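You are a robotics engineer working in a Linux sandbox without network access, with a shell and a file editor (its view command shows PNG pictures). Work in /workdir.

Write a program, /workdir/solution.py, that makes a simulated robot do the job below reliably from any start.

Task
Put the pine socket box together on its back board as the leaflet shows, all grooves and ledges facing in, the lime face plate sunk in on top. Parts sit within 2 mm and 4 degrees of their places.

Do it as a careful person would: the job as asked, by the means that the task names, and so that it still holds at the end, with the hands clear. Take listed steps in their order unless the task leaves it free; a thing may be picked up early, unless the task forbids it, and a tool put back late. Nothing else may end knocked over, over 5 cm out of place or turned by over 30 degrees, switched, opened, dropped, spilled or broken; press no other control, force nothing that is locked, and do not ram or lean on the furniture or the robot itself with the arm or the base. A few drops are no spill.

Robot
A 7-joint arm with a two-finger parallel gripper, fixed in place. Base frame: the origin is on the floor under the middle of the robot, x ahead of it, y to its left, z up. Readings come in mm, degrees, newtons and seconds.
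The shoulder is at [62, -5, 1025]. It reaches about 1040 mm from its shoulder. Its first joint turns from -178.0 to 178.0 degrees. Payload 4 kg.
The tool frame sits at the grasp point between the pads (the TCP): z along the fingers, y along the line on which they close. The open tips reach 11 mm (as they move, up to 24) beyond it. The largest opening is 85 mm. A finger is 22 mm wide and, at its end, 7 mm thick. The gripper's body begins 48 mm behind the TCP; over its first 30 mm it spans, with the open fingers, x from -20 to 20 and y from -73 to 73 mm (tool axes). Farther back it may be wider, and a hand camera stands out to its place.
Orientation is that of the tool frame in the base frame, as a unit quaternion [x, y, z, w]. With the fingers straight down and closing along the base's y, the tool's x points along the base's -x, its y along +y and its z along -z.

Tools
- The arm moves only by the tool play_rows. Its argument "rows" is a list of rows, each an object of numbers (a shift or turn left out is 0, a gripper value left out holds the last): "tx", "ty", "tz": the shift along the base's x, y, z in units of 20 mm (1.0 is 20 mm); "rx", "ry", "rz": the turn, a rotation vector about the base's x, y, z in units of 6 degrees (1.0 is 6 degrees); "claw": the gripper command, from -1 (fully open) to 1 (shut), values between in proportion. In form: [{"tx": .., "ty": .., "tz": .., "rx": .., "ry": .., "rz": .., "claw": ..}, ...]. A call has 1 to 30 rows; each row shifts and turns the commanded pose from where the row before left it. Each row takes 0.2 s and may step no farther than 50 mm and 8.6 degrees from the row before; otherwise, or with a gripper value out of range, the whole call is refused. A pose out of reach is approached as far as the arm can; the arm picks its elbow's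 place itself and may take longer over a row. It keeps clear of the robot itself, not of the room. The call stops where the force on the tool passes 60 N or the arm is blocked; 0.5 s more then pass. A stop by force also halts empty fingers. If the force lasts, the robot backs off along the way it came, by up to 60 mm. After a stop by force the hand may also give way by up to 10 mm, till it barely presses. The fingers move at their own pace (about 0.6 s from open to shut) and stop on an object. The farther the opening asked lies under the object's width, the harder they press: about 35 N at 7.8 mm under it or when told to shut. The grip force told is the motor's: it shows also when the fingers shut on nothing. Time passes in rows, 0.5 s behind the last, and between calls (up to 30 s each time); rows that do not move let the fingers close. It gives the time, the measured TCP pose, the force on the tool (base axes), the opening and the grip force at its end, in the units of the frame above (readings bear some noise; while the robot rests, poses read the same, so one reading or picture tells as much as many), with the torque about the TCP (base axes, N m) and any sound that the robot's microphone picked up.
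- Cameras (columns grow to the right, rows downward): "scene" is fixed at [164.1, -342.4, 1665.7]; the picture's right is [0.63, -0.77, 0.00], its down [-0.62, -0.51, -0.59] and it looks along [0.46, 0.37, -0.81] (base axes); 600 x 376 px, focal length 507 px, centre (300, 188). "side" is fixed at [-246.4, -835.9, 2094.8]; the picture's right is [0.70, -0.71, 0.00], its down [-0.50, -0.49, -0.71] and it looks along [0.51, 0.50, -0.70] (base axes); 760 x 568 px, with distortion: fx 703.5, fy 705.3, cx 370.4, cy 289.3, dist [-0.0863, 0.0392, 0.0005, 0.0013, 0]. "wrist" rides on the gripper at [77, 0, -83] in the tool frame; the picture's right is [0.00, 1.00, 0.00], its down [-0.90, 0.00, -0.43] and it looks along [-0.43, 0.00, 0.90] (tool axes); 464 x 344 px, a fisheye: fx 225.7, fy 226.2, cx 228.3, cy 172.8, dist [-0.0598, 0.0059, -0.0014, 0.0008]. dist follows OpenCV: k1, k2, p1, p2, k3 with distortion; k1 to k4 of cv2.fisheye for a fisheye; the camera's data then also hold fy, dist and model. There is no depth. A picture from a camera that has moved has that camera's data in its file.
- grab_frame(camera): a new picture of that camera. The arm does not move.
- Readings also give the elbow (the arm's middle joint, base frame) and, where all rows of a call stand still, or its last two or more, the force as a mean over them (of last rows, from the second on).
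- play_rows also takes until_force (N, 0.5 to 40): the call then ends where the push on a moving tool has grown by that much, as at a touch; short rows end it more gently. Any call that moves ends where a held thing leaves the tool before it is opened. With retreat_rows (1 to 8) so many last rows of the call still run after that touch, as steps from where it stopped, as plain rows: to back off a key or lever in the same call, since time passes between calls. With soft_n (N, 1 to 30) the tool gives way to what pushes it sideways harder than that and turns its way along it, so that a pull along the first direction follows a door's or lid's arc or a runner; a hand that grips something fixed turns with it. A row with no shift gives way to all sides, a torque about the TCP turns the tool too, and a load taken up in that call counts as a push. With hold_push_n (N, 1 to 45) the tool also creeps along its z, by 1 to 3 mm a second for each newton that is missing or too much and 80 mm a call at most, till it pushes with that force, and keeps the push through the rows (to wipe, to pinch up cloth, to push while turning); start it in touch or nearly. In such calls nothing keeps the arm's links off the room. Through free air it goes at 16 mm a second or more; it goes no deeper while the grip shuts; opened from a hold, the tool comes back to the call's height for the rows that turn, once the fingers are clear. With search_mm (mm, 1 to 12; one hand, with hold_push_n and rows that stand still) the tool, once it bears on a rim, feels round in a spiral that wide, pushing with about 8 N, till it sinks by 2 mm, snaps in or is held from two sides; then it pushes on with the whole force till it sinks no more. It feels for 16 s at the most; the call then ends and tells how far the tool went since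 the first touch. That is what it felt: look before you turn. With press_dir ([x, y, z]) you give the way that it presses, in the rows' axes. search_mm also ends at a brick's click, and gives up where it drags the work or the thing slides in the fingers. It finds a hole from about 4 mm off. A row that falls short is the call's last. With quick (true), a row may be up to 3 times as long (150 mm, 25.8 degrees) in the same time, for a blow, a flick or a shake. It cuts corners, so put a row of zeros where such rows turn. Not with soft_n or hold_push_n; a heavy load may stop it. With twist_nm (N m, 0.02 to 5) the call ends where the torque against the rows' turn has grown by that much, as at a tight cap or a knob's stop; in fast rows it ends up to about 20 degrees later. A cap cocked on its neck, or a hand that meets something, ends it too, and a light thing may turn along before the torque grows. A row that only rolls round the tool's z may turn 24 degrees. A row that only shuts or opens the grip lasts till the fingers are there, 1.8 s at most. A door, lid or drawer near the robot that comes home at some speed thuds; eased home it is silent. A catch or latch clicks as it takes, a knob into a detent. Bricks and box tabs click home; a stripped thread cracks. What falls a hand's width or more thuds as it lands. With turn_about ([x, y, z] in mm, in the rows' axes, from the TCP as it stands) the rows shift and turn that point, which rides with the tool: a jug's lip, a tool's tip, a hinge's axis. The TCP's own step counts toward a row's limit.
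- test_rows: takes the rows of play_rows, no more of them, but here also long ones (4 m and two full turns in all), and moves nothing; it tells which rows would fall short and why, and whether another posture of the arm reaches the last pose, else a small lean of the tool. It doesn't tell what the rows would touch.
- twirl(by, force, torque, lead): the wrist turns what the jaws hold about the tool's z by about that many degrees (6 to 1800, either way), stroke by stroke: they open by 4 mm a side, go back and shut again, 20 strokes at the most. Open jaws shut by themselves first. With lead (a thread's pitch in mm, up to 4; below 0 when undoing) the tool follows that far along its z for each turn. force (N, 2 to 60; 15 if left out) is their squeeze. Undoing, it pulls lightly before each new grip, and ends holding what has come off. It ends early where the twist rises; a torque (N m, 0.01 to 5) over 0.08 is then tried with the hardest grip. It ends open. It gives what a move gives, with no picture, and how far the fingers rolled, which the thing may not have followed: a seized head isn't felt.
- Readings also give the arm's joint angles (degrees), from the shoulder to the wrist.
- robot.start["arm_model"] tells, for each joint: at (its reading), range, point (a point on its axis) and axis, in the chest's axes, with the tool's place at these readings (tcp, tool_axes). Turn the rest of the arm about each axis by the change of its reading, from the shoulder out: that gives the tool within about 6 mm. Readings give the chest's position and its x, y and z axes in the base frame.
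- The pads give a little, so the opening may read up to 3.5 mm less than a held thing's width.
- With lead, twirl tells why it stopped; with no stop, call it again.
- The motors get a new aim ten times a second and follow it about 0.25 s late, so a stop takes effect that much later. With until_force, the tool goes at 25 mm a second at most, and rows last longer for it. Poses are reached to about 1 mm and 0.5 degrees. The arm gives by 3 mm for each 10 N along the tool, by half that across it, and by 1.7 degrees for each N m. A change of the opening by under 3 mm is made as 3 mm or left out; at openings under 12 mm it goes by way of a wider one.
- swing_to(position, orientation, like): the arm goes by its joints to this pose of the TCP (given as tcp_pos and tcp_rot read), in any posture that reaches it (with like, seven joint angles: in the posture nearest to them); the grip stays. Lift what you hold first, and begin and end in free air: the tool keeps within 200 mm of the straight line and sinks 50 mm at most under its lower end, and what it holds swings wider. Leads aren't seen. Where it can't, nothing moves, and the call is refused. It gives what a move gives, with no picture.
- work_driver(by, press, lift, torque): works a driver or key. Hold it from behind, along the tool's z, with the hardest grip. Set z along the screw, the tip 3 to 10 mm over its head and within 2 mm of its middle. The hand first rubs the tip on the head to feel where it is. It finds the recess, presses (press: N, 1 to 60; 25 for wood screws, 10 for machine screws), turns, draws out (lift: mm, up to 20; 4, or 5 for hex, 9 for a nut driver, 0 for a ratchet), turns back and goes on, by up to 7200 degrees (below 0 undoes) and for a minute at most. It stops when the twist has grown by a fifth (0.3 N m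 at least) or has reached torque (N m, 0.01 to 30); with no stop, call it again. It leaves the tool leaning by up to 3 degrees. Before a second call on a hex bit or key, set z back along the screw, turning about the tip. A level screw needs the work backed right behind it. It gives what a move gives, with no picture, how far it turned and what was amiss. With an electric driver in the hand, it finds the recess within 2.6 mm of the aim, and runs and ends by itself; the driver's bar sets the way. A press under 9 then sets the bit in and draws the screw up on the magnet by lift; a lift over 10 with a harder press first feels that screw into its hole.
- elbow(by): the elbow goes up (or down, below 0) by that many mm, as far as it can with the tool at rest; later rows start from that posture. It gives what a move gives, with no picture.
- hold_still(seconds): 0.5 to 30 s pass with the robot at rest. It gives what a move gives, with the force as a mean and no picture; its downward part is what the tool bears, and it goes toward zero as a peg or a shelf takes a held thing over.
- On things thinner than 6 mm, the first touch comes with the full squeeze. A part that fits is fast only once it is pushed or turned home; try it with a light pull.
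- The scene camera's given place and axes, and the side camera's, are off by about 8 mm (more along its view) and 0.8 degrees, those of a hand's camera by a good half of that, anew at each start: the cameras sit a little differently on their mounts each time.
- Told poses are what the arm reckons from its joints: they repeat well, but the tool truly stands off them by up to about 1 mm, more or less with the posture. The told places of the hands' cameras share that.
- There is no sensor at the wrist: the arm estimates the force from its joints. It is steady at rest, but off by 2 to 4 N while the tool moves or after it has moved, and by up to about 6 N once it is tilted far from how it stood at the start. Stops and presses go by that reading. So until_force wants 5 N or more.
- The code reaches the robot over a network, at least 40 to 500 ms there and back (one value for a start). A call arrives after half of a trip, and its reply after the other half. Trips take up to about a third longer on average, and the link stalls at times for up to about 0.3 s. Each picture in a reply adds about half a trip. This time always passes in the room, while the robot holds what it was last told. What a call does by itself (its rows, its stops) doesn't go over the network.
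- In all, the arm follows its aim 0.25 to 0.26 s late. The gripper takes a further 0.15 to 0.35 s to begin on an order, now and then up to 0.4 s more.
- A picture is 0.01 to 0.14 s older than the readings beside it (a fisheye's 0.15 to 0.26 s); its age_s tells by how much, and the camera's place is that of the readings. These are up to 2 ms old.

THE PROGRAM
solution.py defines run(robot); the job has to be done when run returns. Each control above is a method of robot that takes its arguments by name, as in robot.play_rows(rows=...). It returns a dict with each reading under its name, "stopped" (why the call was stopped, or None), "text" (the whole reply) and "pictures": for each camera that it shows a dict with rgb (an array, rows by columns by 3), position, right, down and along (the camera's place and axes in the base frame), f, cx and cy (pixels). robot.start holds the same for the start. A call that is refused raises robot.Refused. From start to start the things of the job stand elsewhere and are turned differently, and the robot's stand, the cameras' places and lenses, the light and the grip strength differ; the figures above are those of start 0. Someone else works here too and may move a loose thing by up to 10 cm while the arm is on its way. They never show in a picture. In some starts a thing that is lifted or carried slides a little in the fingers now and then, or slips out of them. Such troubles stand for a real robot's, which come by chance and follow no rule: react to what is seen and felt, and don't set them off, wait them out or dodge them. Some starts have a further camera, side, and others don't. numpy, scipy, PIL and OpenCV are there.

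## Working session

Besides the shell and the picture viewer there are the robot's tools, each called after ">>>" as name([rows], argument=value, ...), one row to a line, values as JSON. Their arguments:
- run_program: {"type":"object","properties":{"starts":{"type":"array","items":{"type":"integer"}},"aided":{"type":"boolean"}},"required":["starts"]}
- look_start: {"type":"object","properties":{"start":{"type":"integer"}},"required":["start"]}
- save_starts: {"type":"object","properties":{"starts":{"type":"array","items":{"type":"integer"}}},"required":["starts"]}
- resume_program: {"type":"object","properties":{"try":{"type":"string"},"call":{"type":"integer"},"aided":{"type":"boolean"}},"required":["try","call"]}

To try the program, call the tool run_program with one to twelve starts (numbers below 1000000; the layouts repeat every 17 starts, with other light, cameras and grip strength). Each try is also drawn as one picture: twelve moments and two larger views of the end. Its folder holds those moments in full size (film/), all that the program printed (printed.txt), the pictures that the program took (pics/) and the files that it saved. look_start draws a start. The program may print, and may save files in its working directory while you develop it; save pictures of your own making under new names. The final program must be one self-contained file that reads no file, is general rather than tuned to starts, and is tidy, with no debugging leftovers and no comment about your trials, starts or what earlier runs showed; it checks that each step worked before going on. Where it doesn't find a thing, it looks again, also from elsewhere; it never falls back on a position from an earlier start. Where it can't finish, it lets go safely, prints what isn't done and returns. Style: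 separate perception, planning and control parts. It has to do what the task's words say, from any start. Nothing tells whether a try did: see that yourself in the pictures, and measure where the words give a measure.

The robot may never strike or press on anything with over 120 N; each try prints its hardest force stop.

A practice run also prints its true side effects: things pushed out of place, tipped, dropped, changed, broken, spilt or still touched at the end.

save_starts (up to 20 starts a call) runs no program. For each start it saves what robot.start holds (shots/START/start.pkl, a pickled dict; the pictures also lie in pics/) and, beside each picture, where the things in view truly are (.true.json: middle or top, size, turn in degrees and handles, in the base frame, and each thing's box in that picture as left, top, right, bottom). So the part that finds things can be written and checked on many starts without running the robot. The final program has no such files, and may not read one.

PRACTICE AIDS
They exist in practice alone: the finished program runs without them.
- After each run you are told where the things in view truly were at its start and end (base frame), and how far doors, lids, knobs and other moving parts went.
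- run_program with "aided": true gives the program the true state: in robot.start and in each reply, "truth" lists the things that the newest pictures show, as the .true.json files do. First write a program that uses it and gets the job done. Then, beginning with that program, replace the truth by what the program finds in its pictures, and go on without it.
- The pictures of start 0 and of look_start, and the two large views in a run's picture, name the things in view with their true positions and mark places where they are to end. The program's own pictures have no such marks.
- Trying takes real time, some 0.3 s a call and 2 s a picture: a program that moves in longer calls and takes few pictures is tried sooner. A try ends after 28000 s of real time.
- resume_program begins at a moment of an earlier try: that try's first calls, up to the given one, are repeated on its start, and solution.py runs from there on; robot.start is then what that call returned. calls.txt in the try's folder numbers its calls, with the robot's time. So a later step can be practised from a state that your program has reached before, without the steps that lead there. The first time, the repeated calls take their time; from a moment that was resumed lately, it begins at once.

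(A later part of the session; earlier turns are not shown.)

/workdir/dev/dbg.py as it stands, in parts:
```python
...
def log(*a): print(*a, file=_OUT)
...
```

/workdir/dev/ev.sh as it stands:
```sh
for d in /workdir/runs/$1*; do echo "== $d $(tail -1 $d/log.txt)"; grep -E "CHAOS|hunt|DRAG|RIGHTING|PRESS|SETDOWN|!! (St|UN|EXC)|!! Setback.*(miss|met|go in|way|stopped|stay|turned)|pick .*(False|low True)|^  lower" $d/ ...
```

>>> run_program(starts=[55,57,58,59,62,63], aided=true)

```text
start 55: the program ran to its end; ended at 992 s after 462 calls; force stops 0; side effects: none; picture: runs/023_start55/film.png
truly, at the start (base frame, mm): dowel middle [564.0, 114.0, 759.0], turned -90.0 degrees; dowel middle [564.0, 74.0, 759.0], turned -90.0 degrees; dowel middle [565.0, 34.0, 759.0], turned -90.0 degrees; dowel middle [565.0, -6.0, 759.0], turned -90.0 degrees; long side middle [654.0, -169.0, 760.0], turned -15.0 degrees; end piece middle [494.0, -58.0, 760.0], turned -7.0 degrees; long side middle [719.0, -242.0, 760.0], turned 2.0 degrees; end piece middle [489.0, 304.0, 760.0], turned -1.0 degrees; lime face plate middle [579.0, 376.0, 754.0], turned -84.0 degrees; clip-in switch middle [410.0, -402.0, 750.0], turned -85.0 degrees; clip-in switch middle [505.0, -402.0, 750.0], turned -93.0 degrees; clip-in switch middle [410.0, -467.0, 750.0], turned -87.0 degrees; clip-in switch middle [505.0, -467.0, 750.0], turned -96.0 degrees; clip-in blank middle [600.0, -402.0, 748.0], turned -86.0 degrees; clip-in switch middle [600.0, -467.0, 750.0], turned -90.0 degrees; blue fuse middle [380.0, -605.0, 753.0], turned -82.0 degrees
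truly, at the end (base frame, mm): dowel middle [703.0, -34.0, 761.0], turned 165.0 degrees; dowel middle [704.0, 86.0, 761.0], turned 105.0 degrees; dowel middle [637.0, -34.0, 761.0], turned 15.0 degrees; dowel middle [637.0, 86.0, 761.0], turned -136.0 degrees; long side middle [636.0, 27.0, 775.0], turned 90.0 degrees; end piece middle [671.0, 118.0, 775.0], turned 89.0 degrees; long side middle [704.0, 26.0, 775.0], turned -90.0 degrees; end piece middle [670.0, -66.0, 775.0], turned -90.0 degrees; lime face plate middle [670.0, 26.0, 794.0], turned -90.0 degrees; dowel block middle [564.0, 54.0, 746.0], turned -90.0 degrees; back board middle [670.0, 26.0, 749.0], turned -90.0 degrees; plate rest middle [579.0, 376.0, 746.0], turned -84.0 degrees; socket box leaflet middle [780.0, 374.0, 873.0], turned -93.0 degrees
truly, parts that move: brown carton right top flap turns from 90 (shut) to 0 (open) degrees: -0 at the start, -0 to -0 on the way, -0 at the end
Trying again: the long side has left the fingers.

start 57: the program ran to its end; ended at 952 s after 498 calls; force stops 0; side effects: none; picture: runs/023_start57/film.png
truly, at the start (base frame, mm): dowel middle [553.0, -46.0, 759.0], turned -71.0 degrees; dowel middle [566.0, -84.0, 759.0], turned -71.0 degrees; dowel middle [580.0, -122.0, 759.0], turned -71.0 degrees; long side middle [681.0, -303.0, 760.0], turned -11.0 degrees; end piece middle [620.0, 38.0, 760.0], turned 140.0 degrees; long side middle [626.0, -383.0, 760.0], turned -165.0 degrees; end piece middle [568.0, 284.0, 760.0], turned -8.0 degrees; lime face plate middle [672.0, 232.0, 754.0], turned -82.0 degrees; clip-in switch middle [460.0, -552.0, 750.0], turned -85.0 degrees; dowel block middle [573.0, -103.0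, 746.0], turned -71.0 degrees; clip-in switch middle [555.0, -552.0, 750.0], turned -93.0 degrees; clip-in switch middle [460.0, -617.0, 750.0], turned -87.0 degrees; clip-in blank middle [650.0, -552.0, 748.0], turned -86.0 degrees; clip-in switch middle [555.0, -617.0, 750.0], turned -96.0 degrees; back board middle [720.0, -125.0, 749.0], turned -90.0 degrees
truly, at the end (base frame, mm): long side middle [755.0, -125.0, 775.0], turned -90.0 degrees; end piece middle [722.0, -217.0, 775.0], turned -90.0 degrees; long side middle [687.0, -125.0, 775.0], turned 90.0 degrees; end piece middle [723.0, -33.0, 775.0], turned 90.0 degrees; lime face plate middle [721.0, -126.0, 794.0], turned -90.0 degrees; dowel block middle [572.0, -103.0, 746.0], turned -71.0 degrees; back board middle [721.0, -125.0, 749.0], turned -90.0 degrees; plate rest middle [672.0, 232.0, 746.0], turned -82.0 degrees; socket box leaflet middle [830.0, 228.0, 873.0], turned -89.0 degrees
truly, parts that move: brown carton right top flap turns from 90 (shut) to 0 (open) degrees: -0 at the start, -0 to -0 on the way, -0 at the end; brown carton right wall turns from 90 (shut) to 0 (open) degrees: 2 at the start, 2 to 2 on the way, 2 at the end
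Trying again: the long side has left the fingers.

start 58: the program ran to its end; ended at 968 s after 531 calls; force stops 0; side effects: none; picture: runs/023_start58/film.png
truly, at the start (base frame, mm): long side middle [679.0, -279.0, 760.0], turned -14.0 degrees; end piece middle [617.0, 192.0, 760.0], turned -171.0 degrees; long side middle [580.0, -377.0, 760.0], turned -3.0 degrees; end piece middle [587.0, 64.0, 760.0], turned 147.0 degrees; lime face plate middle [523.0, 260.0, 754.0], turned -78.0 degrees; clip-in switch middle [410.0, -502.0, 750.0], turned -85.0 degrees; clip-in switch middle [410.0, -567.0, 750.0], turned -87.0 degrees; clip-in switch middle [505.0, -502.0, 750.0], turned -93.0 degrees
truly, at the end (base frame, mm): long side middle [638.0, -74.0, 775.0], turned 90.0 degrees; end piece middle [671.0, 18.0, 775.0], turned 90.0 degrees; long side middle [705.0, -74.0, 775.0], turned -90.0 degrees; end piece middle [671.0, -166.0, 775.0], turned -91.0 degrees; lime face plate middle [671.0, -74.0, 794.0], turned -90.0 degrees; dowel block middle [530.0, -77.0, 746.0], turned -60.0 degrees; back board middle [671.0, -74.0, 749.0], turned -90.0 degrees; plate rest middle [523.0, 260.0, 746.0], turned -78.0 degrees; socket box leaflet middle [769.0, 275.0, 873.0], turned -92.0 degrees; clip-in blank middle [600.0, -502.0, 748.0], turned -86.0 degrees
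truly, parts that move: brown carton right top flap turns from 90 (shut) to 0 (open) degrees: -0 at the start, -0 to -0 on the way, -0 at the end
Trying again: the long side has left the fingers.

start 59: the program ran to its end; ended at 3887 s after 1595 calls; force stops 0; side effects: bx side on the floor; picture: runs/023_start59/film.png
truly, at the start (base frame, mm): dowel middle [498.0, -33.0, 759.0], turned -86.0 degrees; dowel middle [501.0, -73.0, 759.0], turned -86.0 degrees; dowel middle [503.0, -113.0, 759.0], turned -86.0 degrees; dowel middle [506.0, -153.0, 759.0], turned -86.0 degrees; long side middle [623.0, -395.0, 760.0], turned -13.0 degrees; end piece middle [424.0, 16.0, 760.0], turned 29.0 degrees; long side middle [646.0, -298.0, 760.0], turned 6.0 degrees; end piece middle [539.0, 64.0, 760.0], turned -75.0 degrees; lime face plate middle [521.0, 288.0, 754.0], turned -97.0 degrees; socket box leaflet middle [707.0, 233.0, 873.0], turned -90.0 degrees; dowel block middle [502.0, -93.0, 746.0], turned -86.0 degrees; plate rest middle [521.0, 288.0, 746.0], turned -97.0 degrees; back board middle [620.0, -125.0, 749.0], turned -90.0 degrees
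truly, at the end (base frame, mm): dowel middle [653.0, -185.0, 761.0], turned 149.0 degrees; dowel middle [654.0, -65.0, 761.0], turned 92.0 degrees; dowel middle [587.0, -185.0, 761.0], turned 29.0 degrees; dowel middle [588.0, -65.0, 761.0], turned -150.0 degrees; long side middle [653.0, -126.0, 775.0], turned -90.0 degrees; end piece middle [424.0, 16.0, 760.0], turned 29.0 degrees; long side middle [508.0, -210.0, 7.0], turned 84.0 degrees; end piece middle [539.0, 64.0, 760.0], turned -75.0 degrees; lime face plate middle [521.0, 288.0, 754.0], turned -97.0 degrees; clip-in switch middle [454.0, -558.0, 750.0], turned -93.0 degrees; clip-in switch middle [360.0, -552.0, 750.0], turned -85.0 degrees; dowel block middle [502.0, -93.0, 746.0], turned -86.0 degrees; clip-in blank middle [547.0, -561.0, 748.0], turned -89.0 degrees; back board middle [620.0, -125.0, 749.0], turned -90.0 degrees; clip-in switch middle [455.0, -617.0, 750.0], turned -96.0 degrees; clip-in switch middle [360.0, -617.0, 750.0], turned -87.0 degrees
truly, parts that move: brown carton right top flap turns from 90 (shut) to 0 (open) degrees: -0 at the start, -0 to -0 on the way, -0 at the end; brown carton back top flap turns from 90 (shut) to 0 (open) degrees: 0 at the start, 0 to 0 on the way, 0 at the end; brown carton back wall turns from 90 (shut) to 0 (open) degrees: 178 at the start, 178 to 178 on the way, 178 at the end; brown carton right wall turns from 90 (shut) to 0 (open) degrees: 2 at the start, 2 to 2 on the way, 2 at the end; brown carton right bottom flap turns from 90 (shut) to 0 (open) degrees: -0 at the start, -0 to -0 on the way, -0 at the end; brown carton back bottom flap turns from 90 (shut) to 0 (open) degrees: 0 at the start, 0 to 0 on the way, 0 at the end
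Trying again: the long side has left the fingers.
Trying again: the long side could not be turned for its seat.
Trying again: the long side could not be turned for its seat.
Not finished: the long side was not found again. Not mounted: 1 x long side, 2 x end piece, 1 x face plate.

start 62: the program ran to its end; ended at 937 s after 528 calls; force stops 0; side effects: none; picture: runs/023_start62/film.png
truly, at the start (base frame, mm): dowel middle [431.0, 13.0, 759.0], turned -76.0 degrees; dowel middle [440.0, -25.0, 759.0], turned -76.0 degrees; dowel middle [450.0, -64.0, 759.0], turned -76.0 degrees; dowel middle [460.0, -103.0, 759.0], turned -76.0 degrees; long side middle [482.0, -356.0, 760.0], turned 168.0 degrees; end piece middle [422.0, 155.0, 760.0], turned 15.0 degrees; long side middle [534.0, -261.0, 760.0], turned 156.0 degrees; end piece middle [380.0, 68.0, 760.0], turned -169.0 degrees; lime face plate middle [421.0, 328.0, 754.0], turned -102.0 degrees; plate rest middle [421.0, 328.0, 746.0], turned -102.0 degrees; socket box leaflet middle [655.0, 289.0, 873.0], turned -92.0 degrees; dowel block middle [445.0, -45.0, 746.0], turned -76.0 degrees
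truly, at the end (base frame, mm): dowel middle [605.0, -133.0, 761.0], turned 46.0 degrees; dowel middle [604.0, -13.0, 761.0], turned 137.0 degrees; dowel middle [538.0, -133.0, 761.0], turned 34.0 degrees; dowel middle [538.0, -13.0, 761.0], turned -165.0 degrees; long side middle [538.0, -73.0, 775.0], turned 90.0 degrees; end piece middle [571.0, 19.0, 775.0], turned 90.0 degrees; long side middle [605.0, -73.0, 775.0], turned -90.0 degrees; end piece middle [572.0, -165.0, 775.0], turned -90.0 degrees; lime face plate middle [571.0, -73.0, 794.0], turned -90.0 degrees; dowel block middle [444.0, -45.0, 746.0], turned -76.0 degrees; back board middle [571.0, -74.0, 749.0], turned -90.0 degrees; socket box leaflet middle [655.0, 289.0, 873.0], turned -92.0 degrees; plate rest middle [421.0, 328.0, 746.0], turned -102.0 degrees; clip-in blank middle [500.0, -502.0, 748.0], turned -86.0 degrees
truly, parts that move: brown carton right top flap turns from 90 (shut) to 0 (open) degrees: -0 at the start, -0 to -0 on the way, -0 at the end
Trying again: the long side has left the fingers.

start 63: the program ran to its end; ended at 941 s after 493 calls; force stops 0; side effects: none; picture: runs/023_start63/film.png
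truly, at the start (base frame, mm): dowel middle [492.0, -8.0, 759.0], turned -73.0 degrees; dowel middle [504.0, -47.0, 759.0], turned -73.0 degrees; dowel middle [516.0, -85.0, 759.0], turned -73.0 degrees; dowel middle [528.0, -123.0, 759.0], turned -73.0 degrees; long side middle [621.0, -290.0, 760.0], turned -176.0 degrees; end piece middle [552.0, -199.0, 760.0], turned 172.0 degrees; long side middle [641.0, -386.0, 760.0], turned -32.0 degrees; end piece middle [566.0, 98.0, 760.0], turned 130.0 degrees; lime face plate middle [564.0, 277.0, 754.0], turned -86.0 degrees; dowel block middle [510.0, -66.0, 746.0], turned -73.0 degrees; back board middle [670.0, -125.0, 749.0], turned -90.0 degrees; clip-in switch middle [410.0, -552.0, 750.0], turned -85.0 degrees; clip-in switch middle [505.0, -552.0, 750.0], turned -93.0 degrees
truly, at the end (base frame, mm): dowel middle [704.0, -184.0, 761.0], turned -166.0 degrees; dowel middle [703.0, -64.0, 761.0], turned 75.0 degrees; dowel middle [638.0, -184.0, 761.0], turned 60.0 degrees; dowel middle [637.0, -64.0, 761.0], turned -165.0 degrees; long side middle [637.0, -125.0, 775.0], turned 91.0 degrees; end piece middle [669.0, -32.0, 775.0], turned 91.0 degrees; long side middle [704.0, -124.0, 775.0], turned -89.0 degrees; end piece middle [673.0, -216.0, 775.0], turned -90.0 degrees; lime face plate middle [671.0, -123.0, 794.0], turned -89.0 degrees; back board middle [671.0, -124.0, 749.0], turned -90.0 degrees; dowel block middle [510.0, -65.0, 746.0], turned -73.0 degrees; socket box leaflet middle [753.0, 229.0, 873.0], turned -98.0 degrees; plate rest middle [564.0, 277.0, 746.0], turned -86.0 degrees; clip-in blank middle [600.0, -552.0, 748.0], turned -86.0 degrees
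truly, parts that move: brown carton right top flap turns from 90 (shut) to 0 (open) degrees: -0 at the start, -0 to -0 on the way, -0 at the end
Trying again: the long side has left the fingers.
```

```bash
cd /workdir; sh dev/ev.sh 023 400 | grep -v -E "^T$|w6/24" | cut -c1-140 | awk '/^==/{n=0} n++<30'
```

```text
== /workdir/runs/023_start55 END calls 462 views 87 t=992 real 707 cpu 169 elb 20 q3 62
!! CHAOS move dowel block [563.84 54.98 745.4 90.39 -0. -0. ] [532.87 96.32 745.4 97.48 -0. -0. ]
 pick #234 cost 1.0 w14/38 low False final True at [ 667.74 -172.93 783.58 165.15 -0.02 0.01]
 pick #274 cost 1.6 w14/38 low False final True at [ 731.84 -242.13 783.44 -178.26 7.99 0.01]
!! CHAOS long side in insert gap 0.0
 hunt long side v55x4 0.88 [703.19 25.06 774.8 -90.49 0.04 0.27] | true-mine [-0.19 -0.06 0.2 ] yaw -0.5 tilt 0
 PRESS [ 0.91 0.39 0.42 -0.13 0.04 0.3 ]
 pick #334 cost 1.2 w12/36 low False final True at [489.04 303.59 783.62 -91.15 -0. 0. ]
FFT
 pick #391 cost 2.6 w12/36 low False final True at [494.07 -55.2 783.48 83.37 8. 0. ]
 pick #428 cost 1.8 w22/36 low False final True at [ 575.18 405.64 772.31 -173.37 -0. -0. ]
== /workdir/runs/023_start57 END calls 498 views 98 t=952 real 731 cpu 190 elb 18 q3 43
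!! CHAOS move dowel block [ 572.45 -104.35 744.49 109.76 -0. 0. ] [538.22 -10.48 744.49 98.49 0. 0. ]
 pick #228 cost 1.0 w14/38 low False final True at [ 611.82 -387.21 782.68 14.84 0.01 -0.01]
!! CHAOS long side in insert gap 0.0
 hunt long side v48x4 0.77 [ 632.91 -337.37 788.76 -134.17 14.43 -9.16] | true-mine [-0.91 0.37 -0.76] yaw -2.1 tilt 18
 pick #268 cost 1.8 w14/38 low False final True at [ 620.29 -354.56 805.67 45.44 -15.87 8.25]
 pick #309 cost 2.8 w14/38 low False final True at [ 693.64 -306.66 782.54 169.49 8. 0.02]
 pick #364 cost 1.2 w12/36 low False final True at [567.56 284.73 782.71 82.73 0. -0.01]
!! CHAOS move end piece [619.93 37.01 758.49 49.95 -0. 0. ] [646.23 82.06 758.49 36.09 -0. 0. ]
 pick #426 cost 1.9 w12/36 low False final True at [621.4 39.38 782.58 50.47 8. -0. ]
 pick #465 cost 2.8 w22/36 low False final True at [ 664.61 260.75 771.21 -171.53 8. 0.01]
== /workdir/runs/023_start58 END calls 531 views 99 t=968 real 752 cpu 203 elb 30 q3 62
!! CHAOS move dowel block [530.47 -77.79 745.5 120.35 0. 0. ] [508.17 2.81 745.5 96.24 0. 0. ]
FFFT
 pick #264 cost 1.0 w14/38 low False final True at [ 594.4 -378.35 783.68 176.63 -0. 0.01]
!! CHAOS long side in insert gap 0.0
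 hunt long side v51x4 0.79 [ 592.05 -347.02 759.5 -13.19 0. 0. ] | true-mine [-0.05 1.02 0.5 ] yaw 0.2 tilt 0
 pick #312 cost 1.0 w14/38 low False final True at [ 606.15 -350.72 783.68 166.78 -0.01 0. ]
 pick #351 cost 1.5 w14/38 low False final True at [ 693.28 -283.23 783.68 165.79 0.01 0.01]
!! CHAOS move end piece [586.7 63.04 759.5 56.96 -0. 0. ] [541.64 94.07 759.5 35.33 -0. 0. ]
 pick #419 cost 1.2 w12/36 low False final True at [586.92 63.59 783.72 57.14 -0. -0. ]
 pick #458 cost 1.9 w12/36 low False final True at [617.36 189.35 783.58 -80.68 8. 0. ]
 pick #498 cost 1.8 w22/36 low False final True at [ 530.14 229.79 772.41 -167.4 -0. -0. ]
== /workdir/runs/023_start59 END calls 1585 views 312 t=3887 real 2581 cpu 1414 elb 170 q3 101
!! CHAOS move dowel block [501.67 -92.61 745.4 93.82 -0. -0. ] [ 496.66 -178.26 745.4 98.76 -0. -0. ]
FT
 pick #243 cost 1.0 w14/38 low False final True at [ 660.88 -297.16 783.58 -174.33 0. 0.01]
!! CHAOS long side in insert gap 0.0
 hunt long side v49x4 0.89 [ 648.77 -275.28 752.23 43.23 0.04 105.27] | true-mine [ 0.23 0.28 -0.23] yaw 179.6 tilt 106
 pick #288 cost 34.5 w40/54 low False final False at [ 646.04 -287.03 775.23 36.41 -21.64 17.65]
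 SETDOWN [ 688. -318. 746.4 0. 0. 90. ]
 pick #333 cost 22.6 w40/54 low False final False at [ 673.7 -318.81 765.29 -179.91 45.01 -0. ]
 SETDOWN [ 488. -278. 849.4 90. 90. 0. ]
 hunt long side v69x4 0.84 [ 631.41 -301.9 746.4 -149.58 -0. 90. ] | true-mine [-0.41 -0.1 0.6 ] yaw -162.1 tilt 90
 hunt long side v69x8 0.83 [ 631.34 -301.99 746.4 30.51 -0. 90. ] | true-mine [-0.34 -0.01 0.6 ] yaw 164.4 tilt 90
 pick #409 cost 15.6 w40/54 low False final False at [ 617.69 -309.65 765.28 -149.39 45.01 0.01]
 SETDOWN [ 488. -278. 849.4 0. -90. 0. ]
 hunt long side v86x4 0.86 [ 455.05 -406.96 746.4 80.46 -0. 90. ] | true-mine [-0.05 -0.04 0.6 ] yaw 158.7 tilt 90
 hunt long side v86x8 0.88 [ 455.07 -406.89 746.4 80.46 -0. 90. ] | true-mine [-0.07 -0.11 0.6 ] yaw 169.6 tilt 90
 pick #488 cost 28.0 w40/54 low False final False at [ 455.06 -406.95 763.87 -99.65 -0. 0.01]
 SETDOWN [ 628. -318. 746.4 180. 0. 90. ]
 RIGHTING [-71. 56. -45. 103. -47. -2. 100.]
 pick #533 cost 18.1 w40/54 low False final False at [ 613.24 -317.49 765.28 -179.91 45.01 0.01]
 RIGHTING [-58. 53. -22. 103. 70. -16. -24.]
 SETDOWN [ 488. -278. 849.4 0. -90. 0. ]
 RIGHTING [-55. 52. -18. 103. 73. -19. -29.]
 RIGHTING [ 34. 53. 65. 110. 176. -28. -74.]
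 RIGHTING [ 39. 60. 77. 110. 153. -33. -53.]
 hunt long side v111x4 0.88 [ 480.41 -153.77 756.36 89.13 -1.73 -109.08] | true-mine [ 0.59 -0.23 0.64] yaw 174.9 tilt 110
 hunt long side v111x8 0.86 [ 480.53 -153.88 756.76 89.12 -1.77 -109.49] | true-mine [ 0.47 -0.12 0.24] yaw 174.9 tilt 110
 pick #658 cost 26.2 w40/54 low False final False at [ 472.08 -162.68 778.74 97.37 -22.72 -22.38]
 SETDOWN [ 528. -318. 746.4 180. 0. -90. ]
!! Setback #688 v128 t=1520 the long side could not be turned for its seat
== /workdir/runs/023_start62 END calls 528 views 102 t=936 real 779 cpu 230 elb 28 q3 55
!! CHAOS move dowel block [444.19 -44.27 745. 104.1 0. 0. ] [436.69 25.25 745. 103.9 0. 0. ]
FFFFT
 pick #269 cost 1.0 w14/38 low False final True at [ 547.35 -265.61 783.18 156.52 -0.01 -0. ]
 pick #308 cost 1.0 w14/38 low False final True at [ 496.59 -358.74 783.18 167.91 -0.01 0. ]
!! CHAOS long side in insert gap 0.0
 hunt long side v61x4 0.87 [538.17 -73.03 774.69 89.72 -0. -0.56] | true-mine [-0.17 -0.97 0.31] yaw 0.3 tilt 0
 PRESS [ 0.02 0.11 0.72 -0.29 0.05 -0.51]
 pick #371 cost 4.7 w12/36 low False final True at [379.95 66.27 783.08 100.6 -8. 0. ]
!! CHAOS move end piece [420.93 154.51 759. -75.14 -0. -0. ] [494.36 205.46 759. -98.14 -0. 0. ]
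 hunt end piece v78x4 0.83 [421.13 155.04 759. -75.06 0. 0. ] | true-mine [ 0.87 -0.04 1. ] yaw 0.1 tilt 0
 hunt end piece v78x8 0.82 [421.13 155.2 759. -75.02 -0. -0. ] | true-mine [ 0.87 -0.2 1. ] yaw 0.0 tilt 0
 pick #457 cost 7.9 w12/36 low False final True at [419.2 163. 783.22 104.98 -0. 0.01]
 pick #494 cost 1.8 w22/36 low False final True at [426.69 357.03 771.91 167.65 -0. 0.01]
== /workdir/runs/023_start63 END calls 493 views 97 t=941 real 809 cpu 264 elb 36 q3 60
!! CHAOS move dowel block [509.42 -64.85 745.8 107.37 -0. -0. ] [507.32 5.29 745.8 95.18 -0. -0. ]
 pick #233 cost 1.0 w14/38 low False final True at [ 635.09 -288.75 783.98 -175.86 -0.01 0.01]
!! CHAOS long side in insert gap 0.0
 hunt long side v49x4 0.90 [ 636.77 -124.44 775.27 90.55 0.01 -0.12] | true-mine [ 0.23 -0.56 -0.27] yaw 0.4 tilt 0
 PRESS [-0.93 0.6 0.47 0.17 -0.01 -0.11]
 pick #275 cost 1.6 w14/38 low False final True at [ 652.3 -392.33 783.84 148.14 7.99 0.02]
!! CHAOS move end piece [566.53 98.96 759.8 40.21 0. -0.01] [505.03 150.03 759.8 16.13 -0. -0.01]
 hunt end piece v66x4 0.79 [566.56 98.32 759.8 40.25 -0. -0. ] | true-mine [-0.56 -0.32 0.2 ] yaw -0.3 tilt 0
 hunt end piece v66x8 0.80 [566.36 98.33 759.8 40.15 0. -0. ] | true-mine [-0.36 -0.33 0.2 ] yaw -0.2 tilt 0
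 pick #379 cost 1.7 w12/36 low False final True at [567.02 98.67 784.02 40.13 0. -0. ]
 pick #420 cost 11.5 w12/36 low False final True at [ 550.51 -209.21 783.88 -97.84 8. -0.01]
 pick #459 cost 1.8 w22/36 low False final True at [ 565.23 247.73 772.72 -176.41 -0. 0. ]
```

```bash
cd /workdir; grep -n -A14 "pick #333" runs/023_start59/log.txt | cut -c1-230; grep -n -A14 "pick #409" runs/023_start59/log.txt | cut -c1-230; ls runs/023_start59 | grep -E "v06[3-9]|v08[0-6]"
```

```text
141:  pick #333 cost 22.6 w40/54 low False final False at [ 673.7  -318.81  765.29 -179.91   45.01   -0.  ]
142-    #335 t=677 5 {'until_force': 8} p=[ 673.5 -318.8  769.1] F=[ 1.  -1.4 -0.3] gap=54.0  
143-  home_in err [ 0.11 -0.17 -0.05] [-0.6   0.11 -0.69]
144-  hold v64 [-0.76  0.03  0.25  0.07  0.05  0.67] 0.97/83 [-0.86 -0.11  0.25  0.06  0.05  0.81] 0.98/84 | true-mine [ 0.76 -0.02  0.97] yaw -82.1 tilt 90
145-  SETDOWN [ 488.  -278.   849.4   90.    90.     0. ]
146-  hold v65 [ 1.53 -0.79  0.01 -0.18 -0.02 -0.46] 0.95/86 [ 2.63 -0.59  0.01 -0.17 -0.04 -1.09] 0.95/86 | true-mine [-1.54 -0.41  1.21] yaw -91.1 tilt 90
147-  hold v66 [ 0.31 -0.06  0.02  0.03 -0.01 -0.17] 0.95/86 [ 7.32 -0.03 -0.    0.21 -0.02 -0.23] 0.91/91 | true-mine [-0.98 -0.47  1.  ] yaw -4.1 tilt 90
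148-    #356 t=710 9 {'until_force': 6} p=[ 467.  -278.4  865.2] F=[ 1.5 -1.7  1.4] gap=40.0 stopped in row 9: the force on the tool changed by as much as was asked; the commanded pose now lies on the ro 
149-  down -0.8 [ 0.8   0.32 -0.13  0.01  0.02 -0.08]
150-  release [-153.    133.4    94.82   24.01   89.93   23.53] [ 1.5 -1.7  1.4]
151-    #360 t=716 12 {} p=[ 573.3 -307.6  961.9] F=[ 0.9 -0.9  0.2] gap=50.0  ['heard: thud']
152-    find long side z849 v68x2 0.27@[ 575.6 -328.8  119.6] 0.12@[ 587.1 -303.7  -97. ]
153-  spot long side False moved [-0. -0. -0. -0.] | true-mine [ 144.53  -23.77 -102.41] yaw 119.9 tilt 90
154-  SEEK long side #366 v69
155-    find long side z759 v72x4 0.83@[ 622.5 -397.6  -11.3] 0.48@[ 625.7 -292.7   30.5]
168:  pick #409 cost 15.6 w40/54 low False final False at [ 617.69 -309.65  765.28 -149.39   45.01    0.01]
169-    #411 t=882 5 {'until_force': 8} p=[ 617.9 -309.7  769.1] F=[ 1.1 -0.7 -0.4] gap=54.0  
170-  home_in err [-0.01 -0.2  -0.14] [-0.49 -0.25 -0.48]
171-  hold v81 [ 0.47  0.05 -0.28 -0.11  0.15 -0.3 ] 0.97/85 [ 0.5  -0.05 -0.29 -0.11  0.15 -0.37] 0.97/85 | true-mine [-0.11  0.37  0.46] yaw 90.9 tilt 90
172-  SETDOWN [ 488.  -278.   849.4    0.   -90.     0. ]
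173-  hold v82 [-1.69 -0.56  0.05  0.04 -0.16  0.91] 0.94/84 [-3.46 -0.19  0.11  0.1  -0.23  1.98] 0.92/86 | true-mine [-0.68  1.53  1.47] yaw 125.3 tilt 90
174-  hold v83 [-0.52 -0.08  0.    0.07 -0.01  0.14] 0.93/84 [-2.14  0.36  0.03  0.16 -0.06  1.01] 0.93/86 | true-mine [0.06 1.31 1.79] yaw 130.7 tilt 90
175-    #429 t=908 10 {'until_force': 6} p=[ 487.4 -259.3  866.3] F=[2.4 0.3 0.6] gap=40.0 stopped in row 9: the force on the tool changed by as much as was asked; the commanded pose now lies on the ro 
176-  down -1.0 [-1.04 -0.37  0.33  0.2   0.21  0.35]
177-  release [-151.53  132.12   94.82  -62.42  -89.74  -26.83] [2.4 0.3 0.6]
178-    #433 t=914 11 {} p=[ 407.5 -354.5  971.7] F=[ 1.7 -0.8 -0.1] gap=50.0  ['heard: thud']
179-    find long side z849 v85x2 0.21@[ 473.5 -305.2   85.3] 0.17@[ 464.  -335.7   75.4]
180-  spot long side False moved [ 0.  0.  0. -0.] | true-mine [ -32.66 -130.33 -102.4 ] yaw -100.3 tilt 90
181-  SEEK long side #439 v86
182-    find long side z759 v89x4 0.81@[ 622.5 -397.4  -11.2]
v063_approach.jpg
v064_pick.jpg
v065_set_down.jpg
v066_set_down.jpg
v067_inspect.jpg
v068_inspect.jpg
v069_seek.jpg
v080_approach.jpg
v081_pick.jpg
v082_set_down.jpg
v083_set_down.jpg
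v084_inspect.jpg
v085_inspect.jpg
v086_seek.jpg
```

```bash
cd /workdir/dev; python3 - <<'E'
import cv2, numpy as np, glob
ims=[cv2.imread(glob.glob(f'../runs/023_start59/v{n:03d}*')[0]) for n in (64,65,66,81,82,83)]
cv2.imwrite('../tmp/a.png', np.vstack([np.hstack(ims[:3]),np.hstack(ims[3:])]))
E
```

```text
(no output)
```

View /workdir/tmp/a.png

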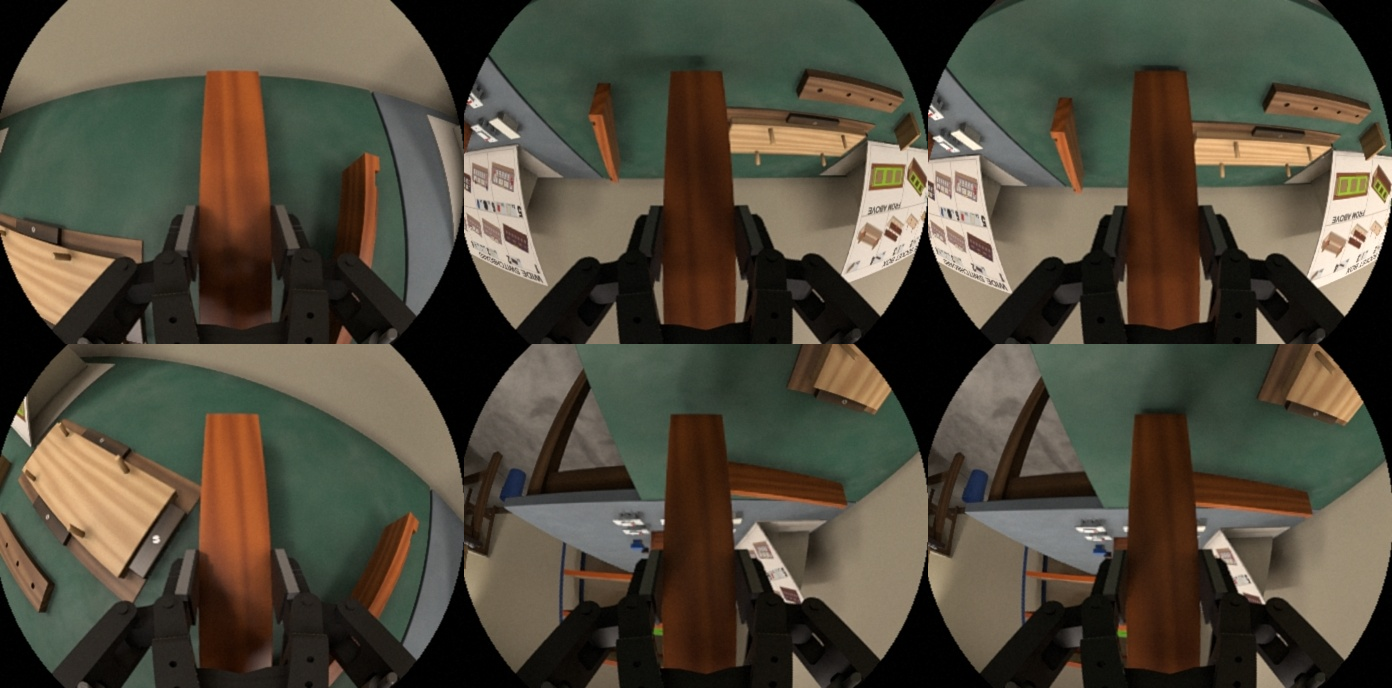

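```bash
cd /workdir; awk '($1>=355 && $1<=366) || ($1>=428 && $1<=438)' runs/023_start59/q.txt | cut -c1-150; sed -n 356,364p runs/023_start59/calls.txt; grep -c thud runs/023_start59/log.txt;  grep -n -B3 -A1 thud runs/023_start59/log.txt | grep -E "thud|release" | cut -c1-170 | head -24
```

```text
355 play_rows set_down [ -49.   32.   10.  127. -100.   42.  -32.] [ 201. -171. 1382.] [ 467. -278.  872.]
356 play_rows set_down [ -49.   33.   10.  127. -102.   42.  -30.] [ 206. -176. 1378.] [ 467. -278.  865.]
357 play_rows release [ -49.   33.   10.  127. -102.   42.  -30.] [ 206. -176. 1378.] [ 467. -278.  865.]
358 play_rows release [ -49.   33.   10.  127. -102.   42.  -30.] [ 206. -176. 1378.] [ 467. -278.  865.]
359 play_rows release [-49.  28.  10. 126. -95.  41. -39.] [ 187. -153. 1396.] [ 467. -279.  896.]
360 play_rows inspect [-31.  38.  18.  72. -33.  69. -94.] [ 283. -140. 1353.] [ 573. -308.  962.]
363 play_rows inspect [   2.   40.   30.   62.   -2.   94. -126.] [ 332.    3. 1346.] [ 525. -176. 1011.]
364 elbow inspect [  -4.   39.   17.   62.    4.   94. -131.] [ 323.  -25. 1352.] [ 525. -176. 1011.]
428 play_rows set_down [ -2.  38.   5. 109.  62.  48.  47.] [ 317.  -16. 1358.] [ 488. -260.  874.]
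429 play_rows set_down [ -2.  39.   5. 109.  63.  47.  46.] [ 322.  -15. 1353.] [ 487. -259.  866.]
430 play_rows release [ -2.  39.   5. 109.  63.  47.  46.] [ 322.  -15. 1353.] [ 487. -259.  866.]
431 play_rows release [ -2.  39.   5. 109.  63.  47.  46.] [ 322.  -16. 1353.] [ 488. -259.  866.]
432 play_rows release [ -3.  35.   4. 108.  60.  50.  50.] [ 301.  -18. 1369.] [ 488. -259.  896.]
433 play_rows inspect [-61.  31. -25.  82.  14.  70. 124.] [ 159. -192. 1386.] [ 408. -354.  972.]
434 elbow inspect [-55.  30. -16.  82.   8.  69. 129.] [ 174. -174. 1391.] [ 407. -354.  972.]
437 play_rows inspect [-42.  40. -15.  64.  10.  77. 118.] [ 253. -184. 1350.] [ 526. -326.  972.]
356 709.5 s play_rows
357 710.3 s play_rows
358 711.5 s play_rows
359 712.9 s play_rows
360 716.0 s play_rows
361 717.6 s hold_still
362 717.7 s grab_frame
363 720.5 s play_rows
364 721.7 s elbow
3
150-  release [-153.    133.4    94.82   24.01   89.93   23.53] [ 1.5 -1.7  1.4]
151:    #360 t=716 12 {} p=[ 573.3 -307.6  961.9] F=[ 0.9 -0.9  0.2] gap=50.0  ['heard: thud']
177-  release [-151.53  132.12   94.82  -62.42  -89.74  -26.83] [2.4 0.3 0.6]
178:    #433 t=914 11 {} p=[ 407.5 -354.5  971.7] F=[ 1.7 -0.8 -0.1] gap=50.0  ['heard: thud']
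457-  release [-233.91  130.17   94.87  138.32  -89.6    42.16] [ 1.4 -1.4  1.7]
460:    #1458 t=3545 13 {} p=[ 403.4 -259.8  961.9] F=[ 1.3 -1.   0.6] gap=38.2  ['heard: thud, thud']
```

```bash
cd /workdir; python3 - <<'E'
import re
for r,pat in (('023_start62','FFFF'),('023_start58','FFF'),('023_start55','FF')):
    L=open(f'runs/{r}/log.txt').read().split('MOUNT')
    for m in L:
        if m.count('lower False')>=2:
            print('==',r); print('\n'.join(l[:175] for l in m.split('\n') if re.match(r'  (hold|lower|pick|seated|release)',l)))
E
```

```text
== 023_start62
  pick #108 cost 1.8 w6/24 low False final True at [450.56 -65.02 782.12 133.94  -8.    -0.  ]
  hold v25 [ 1.18  0.01  0.    0.    0.06 -0.  ] 0.65/24 [-0.    0.06  1.42  0.    0.03 -0.  ] 0.71/24 | true-mine [ 0.74 -1.09  0.28] yaw 149.7 tilt 0
  hold v26 [-0.01 -0.34 -0.    0.   -0.    0.  ] 0.65/27 [-0.03  0.17 -4.21 -0.   -0.    0.  ] 0.55/32 | true-mine [ 1.44 -0.02 -0.02] yaw 149.8 tilt 0
  hold v27 [ 0.19  0.24  0.    0.    0.01 -0.  ] 0.71/25 [-0.02 -0.05 -8.52 -0.   -0.01  0.  ] 0.52/31 | true-mine [ 0.62 -0.73  0.18] yaw 149.8 tilt 0
  lower False [-3.37  0.28  9.   -0.23  0.18  0.09]
  hold v28 [ 0.18  0.26  0.   -0.   -0.01 -0.  ] 0.58/25 [ 0.02  0.37 -2.4  -0.    0.02  0.  ] 0.57/27 | true-mine [-0.37 -3.44 -3.41] yaw 149.2 tilt 0
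  lower False [ 3.58  0.58  9.   -0.07 -0.19 -0.01]
  hold v29 [-0.3  -0.14 -0.    0.    0.01 -0.  ] 0.61/24 [-0.02 -0.06 -4.23 -0.   -0.03  0.  ] 0.55/31 | true-mine [0.94 0.88 0.5 ] yaw 149.8 tilt 1
  lower False [-3.66  0.2   9.   -0.02  0.27  0.13]
  hold v30 [ 0.64  0.13  0.   -0.    0.02  0.  ] 0.52/25 [-0.02  0.18  0.9  -0.    0.04 -0.  ] 0.54/25 | true-mine [-0.69 -2.45 -2.79] yaw 149.8 tilt 1
  lower False [ 3.85  0.26  9.   -0.05 -0.18  0.  ]
  hold v31 [-0.4  -0.16 -0.    0.   -0.   -0.  ] 0.66/24 [ 0.02  0.07 -1.51  0.   -0.05  0.  ] 0.57/29 | true-mine [0.97 0.39 1.15] yaw 148.8 tilt 1
  lower True [ 0.02  0.61  0.01 -0.05 -0.19  0.01]
  release [-59.9   33.38   6.01 149.95  -0.19   0.01] [ 2.5 -0.8 -0.4]
  seated True v32 [ 0.77  0.09 -0.26  0.13 -0.03 -0.  ] 0.80/44 0.80/44 | true-mine [0.73 0.52 1.04] yaw -60.2 tilt 0
== 023_start58
  pick #144 cost 0.5 w6/24 low False final True at [520.68 -60.6  782.79 -89.85  -0.     0.  ]
  hold v31 [-0.6   0.38 -0.   -0.    0.01  0.  ] 0.54/25 [  0.     0.06 -10.08  -0.     0.     0.  ] 0.53/29 | true-mine [-0.55  0.8   1.  ] yaw 29.9 tilt 0
  hold v32 [ 0.37  0.6  -0.   -0.01 -0.04 -0.  ] 0.55/38 [ 0.01  0.58  0.35 -0.01 -0.04 -0.  ] 0.54/38 | true-mine [ 0.42 -0.37  0.9 ] yaw 30.3 tilt 0
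  hold v33 [-0.49  0.46 -0.    0.   -0.02  0.  ] 0.60/37 [ 0.   -0.19 -8.91  0.    0.01 -0.  ] 0.66/42 | true-mine [ 0.69 -0.22  0.4 ] yaw 29.9 tilt 0
  lower False [ 0.42 -0.65  9.   -0.18  0.08 -0.09]
  hold v34 [-0.17  0.18 -0.    0.    0.    0.  ] 0.60/37 [ 0.02 -0.08 -8.89  0.    0.    0.  ] 0.54/41 | true-mine [ 0.57 -0.08  0.9 ] yaw 29.9 tilt 0
  lower False [-0.15 -0.34  9.   -0.18  0.07 -0.08]
  hold v35 [ 0.16 -0.02 -0.    0.   -0.01  0.  ] 0.65/37 [ 0.02 -0.36 -7.65 -0.   -0.01  0.  ] 0.59/40 | true-mine [ 0.77  0.17 -0.19] yaw 29.9 tilt 0
  lower False [ 0.56  0.05  9.   -0.03 -0.28  0.27]
  hold v36 [-0.1   0.   -0.    0.   -0.01  0.  ] 0.60/37 [-0.   -0.48 -8.56 -0.   -0.01  0.  ] 0.59/41 | true-mine [1.44 0.25 0.02] yaw 29.9 tilt 0
  lower True [ 0.1   0.39  0.11  0.01 -0.01 -0.21]
  release [ 60.02 -31.86   6.11 -29.99  -0.01  -0.21] [-1.6  0.8  1.7]
  seated True v37 [ 0.23 -0.6  -0.36 -0.85  0.48 -0.02] 0.80/44 0.79/46 | true-mine [0.1  0.13 0.64] yaw -0.1 tilt 0
== 023_start55
  pick #334 cost 1.2 w12/36 low False final True at [489.04 303.59 783.62 -91.15  -0.     0.  ]
  hold v66 [-0.45  0.2   0.5   0.23 -0.14 -0.28] 0.77/106 [-0.44  0.19  0.49  0.23 -0.15 -0.3 ] 0.77/105 | true-mine [-0.16  0.67 -0.1 ] yaw 0.4 tilt 0
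  hold v67 [ 0.49  0.07 -0.44 -0.07 -0.67  0.29] 0.89/104 [ 0.48  0.07 -0.44 -0.07 -0.67  0.29] 0.89/104 | true-mine [ 0.29 -0.22  0.74] yaw -0.5 tilt 0
  hold v68 [ 0.17  0.07 -0.16  0.03 -0.12  0.12] 0.85/105 [ 0.17  0.07 -0.16  0.03 -0.12  0.12] 0.85/105 | true-mine [ 1.12 -0.21  1.21] yaw -0.6 tilt 1
  lower False [-0.83  0.12 40.   -0.22  0.45 -0.12]
  hold v69 [ 0.37  0.01 -0.55  0.01 -0.01  0.03] 0.85/104 [ 0.37  0.01 -0.55  0.01 -0.01  0.02] 0.85/104 | true-mine [1.29 0.45 0.6 ] yaw -0.4 tilt 1
  lower False [-1.54  0.02 40.   -0.2   0.69 -0.06]
  hold v70 [ 0.54 -0.03 -0.74 -0.04  0.01 -0.03] 0.83/104 [ 0.54 -0.02 -0.74 -0.03  0.01 -0.01] 0.83/104 | true-mine [0.69 0.48 0.78] yaw -0.5 tilt 1
  lower True [-0.17 -0.25  0.65  0.2   0.01 -0.03]
  release [-91.75   0.63  20.65  90.2    0.01  -0.03] [-0.3  1.7  1.6]
  seated True v72 [ 0.69 -0.04  1.05  0.56 -0.   -0.09] 0.91/242 0.91/243 0.58/185 | true-mine [-0.71  0.14  0.9 ] yaw 0.2 tilt 0
```

```bash
cd /workdir; awk '/pick #108/{f=1} f{print} /seated/{if(f)exit}' runs/023_start62/log.txt | grep -E "#|lower|home_in" | sed 's/stopped in/STOP/; s/: the force.*//' | cut -c1-150;  awk '/pick #144/{f=1} f{print} /seated/{if(f)exit}' runs/023_start58/log.txt | grep -E "#|lower|box" | sed 's/stopped in/STOP/; s/: the force.*//' | cut -c1-150; grep -E "FELT|survey" runs/023_start62/log.txt runs/023_start58/log.txt | cut -c1-200
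```

```text
  pick #108 cost 1.8 w6/24 low False final True at [450.56 -65.02 782.12 133.94  -8.    -0.  ]
    #110 t=225 5 {'until_force': 8} p=[450.8 -64.7 786.1] F=[ 0.7 -2.5 -0.1] gap=24.1  
  home_in err [-0.05 -0.   -0.07] [ 0.34 -0.08  0.38]
  home_in err [ 0.1  -0.18 -0.38] [ 0.34 -0.06  0.41]
    #129 t=247 10 {'until_force': 5} p=[ 538.7 -132.3  792. ] F=[ 3.4  0.8 -1. ] gap=5.9 STOP row 7
    #130 t=249 7 {'until_force': 7} p=[ 538.6 -132.4  787.4] F=[ 1.   1.2 -0.3] gap=5.9  
  lower False [-3.37  0.28  9.   -0.23  0.18  0.09]
  home_in err [-0.16  0.1  -0.07] [ 0.39 -0.12  1.7 ]
    #138 t=259 10 {'until_force': 5} p=[ 537.4 -135.4  791.9] F=[ 2.9 -1.4  0.7] gap=5.9 STOP row 5
    #139 t=261 7 {'until_force': 7} p=[ 537.7 -134.8  791.8] F=[ 1.5 -1.6  0.4] gap=5.9 STOP row 7
  lower False [ 3.58  0.58  9.   -0.07 -0.19 -0.01]
  home_in err [ 0.16 -0.25 -0.02] [ 0.09 -0.43  0.5 ]
    #147 t=271 10 {'until_force': 5} p=[ 538.5 -132.4  787.8] F=[ 2.  -0.9 -0.1] gap=5.9  
  lower False [-3.66  0.2   9.   -0.02  0.27  0.13]
  home_in err [-0.15  0.09 -0.05] [ 0.29 -0.02  1.01]
    #155 t=281 10 {'until_force': 5} p=[ 538.7 -134.1  791.8] F=[ 1.4  0.8 -0.1] gap=5.9 STOP row 5
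    #156 t=283 7 {'until_force': 7} p=[ 538.7 -134.2  791.8] F=[ 1.2  0.  -0.4] gap=5.9 STOP row 7
  lower False [ 3.85  0.26  9.   -0.05 -0.18  0.  ]
  home_in err [-0.22  0.18 -0.06] [-0.25  0.45 -0.3 ]
    #164 t=294 10 {'until_force': 5} p=[ 537.8 -131.2  787.1] F=[ 1.1 -1.2 -0.2] gap=5.9  
    #165 t=296 8 {'until_force': 6} p=[ 538.6 -131.3  782.8] F=[ 2.5 -0.8 -0.4] gap=5.9 STOP row 8
  lower True [ 0.02  0.61  0.01 -0.05 -0.19  0.01]
  pick #144 cost 0.5 w6/24 low False final True at [520.68 -60.6  782.79 -89.85  -0.     0.  ]
    #146 t=288 5 {'until_force': 8} p=[520.6 -60.2 786.5] F=[0.  0.1 0. ] gap=24.1  
  box [ 1.17 -0.72  0.   -0.04] 0.88/193
  box [ 0.16 -0.02  0.   -0.  ] 0.89/182
    #168 t=318 10 {'until_force': 5} p=[705.  -14.5 793.8] F=[-1.7  0.5  1.5] gap=5.9 STOP row 9
    #169 t=321 7 {'until_force': 7} p=[705.2 -14.4 793.8] F=[-1.5  0.6  1.7] gap=5.9 STOP row 7
  lower False [ 0.42 -0.65  9.   -0.18  0.08 -0.09]
  box [ 0.   -0.01  0.   -0.  ] 0.89/183
    #177 t=331 10 {'until_force': 5} p=[705.1 -14.4 793.8] F=[-1.2  0.4  2. ] gap=5.9 STOP row 7
    #178 t=334 7 {'until_force': 7} p=[705.  -14.5 793.5] F=[-1.5  0.4  1.5] gap=5.9 STOP row 7
  lower False [-0.15 -0.34  9.   -0.18  0.07 -0.08]
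  box [ 0.05 -0.35  0.   -0.16] 0.90/181
    #186 t=345 10 {'until_force': 5} p=[705.6 -13.4 793.7] F=[-0.2 -0.7  2. ] gap=5.9 STOP row 10
    #187 t=347 7 {'until_force': 7} p=[705.8 -13.5 793.7] F=[ 0.  -0.9  2.1] gap=5.9 STOP row 7
  lower False [ 0.56  0.05  9.   -0.03 -0.28  0.27]
  box [ 0.03 -0.31 -0.   -0.03] 0.89/184
    #195 t=358 10 {'until_force': 5} p=[704.5 -14.3 792. ] F=[-0.7  1.   0.8] gap=5.9 STOP row 10
    #196 t=360 7 {'until_force': 7} p=[704.4 -14.3 787.3] F=[-0.8  0.9  1.3] gap=5.9  
    #197 t=362 7 {'until_force': 6} p=[704.3 -14.4 784.8] F=[-1.6  0.8  1.7] gap=5.9 STOP row 6
  lower True [ 0.1   0.39  0.11  0.01 -0.01 -0.21]
runs/023_start62/log.txt:  FELT 754.00 seen 755.05
runs/023_start62/log.txt:survey [569.54 -74.12 754.    90.17   0.05  -0.01] [ 2.05  0.88  2.48 -0.17 -0.02 -0.48] [('dowel block', array([444., -44., 104.])), ('face plate', array([420., 328.,  78.]))
runs/023_start58/log.txt:  FELT 754.50 seen 754.60
runs/023_start58/log.txt:survey [670.02 -75.48 754.5   90.13   0.07  -0.  ] [-1.1   1.73 -2.6   0.09 -0.54  0.48] [('dowel block', array([530., -78., 120.])), ('face plate', array([524., 260., 102.]))
```

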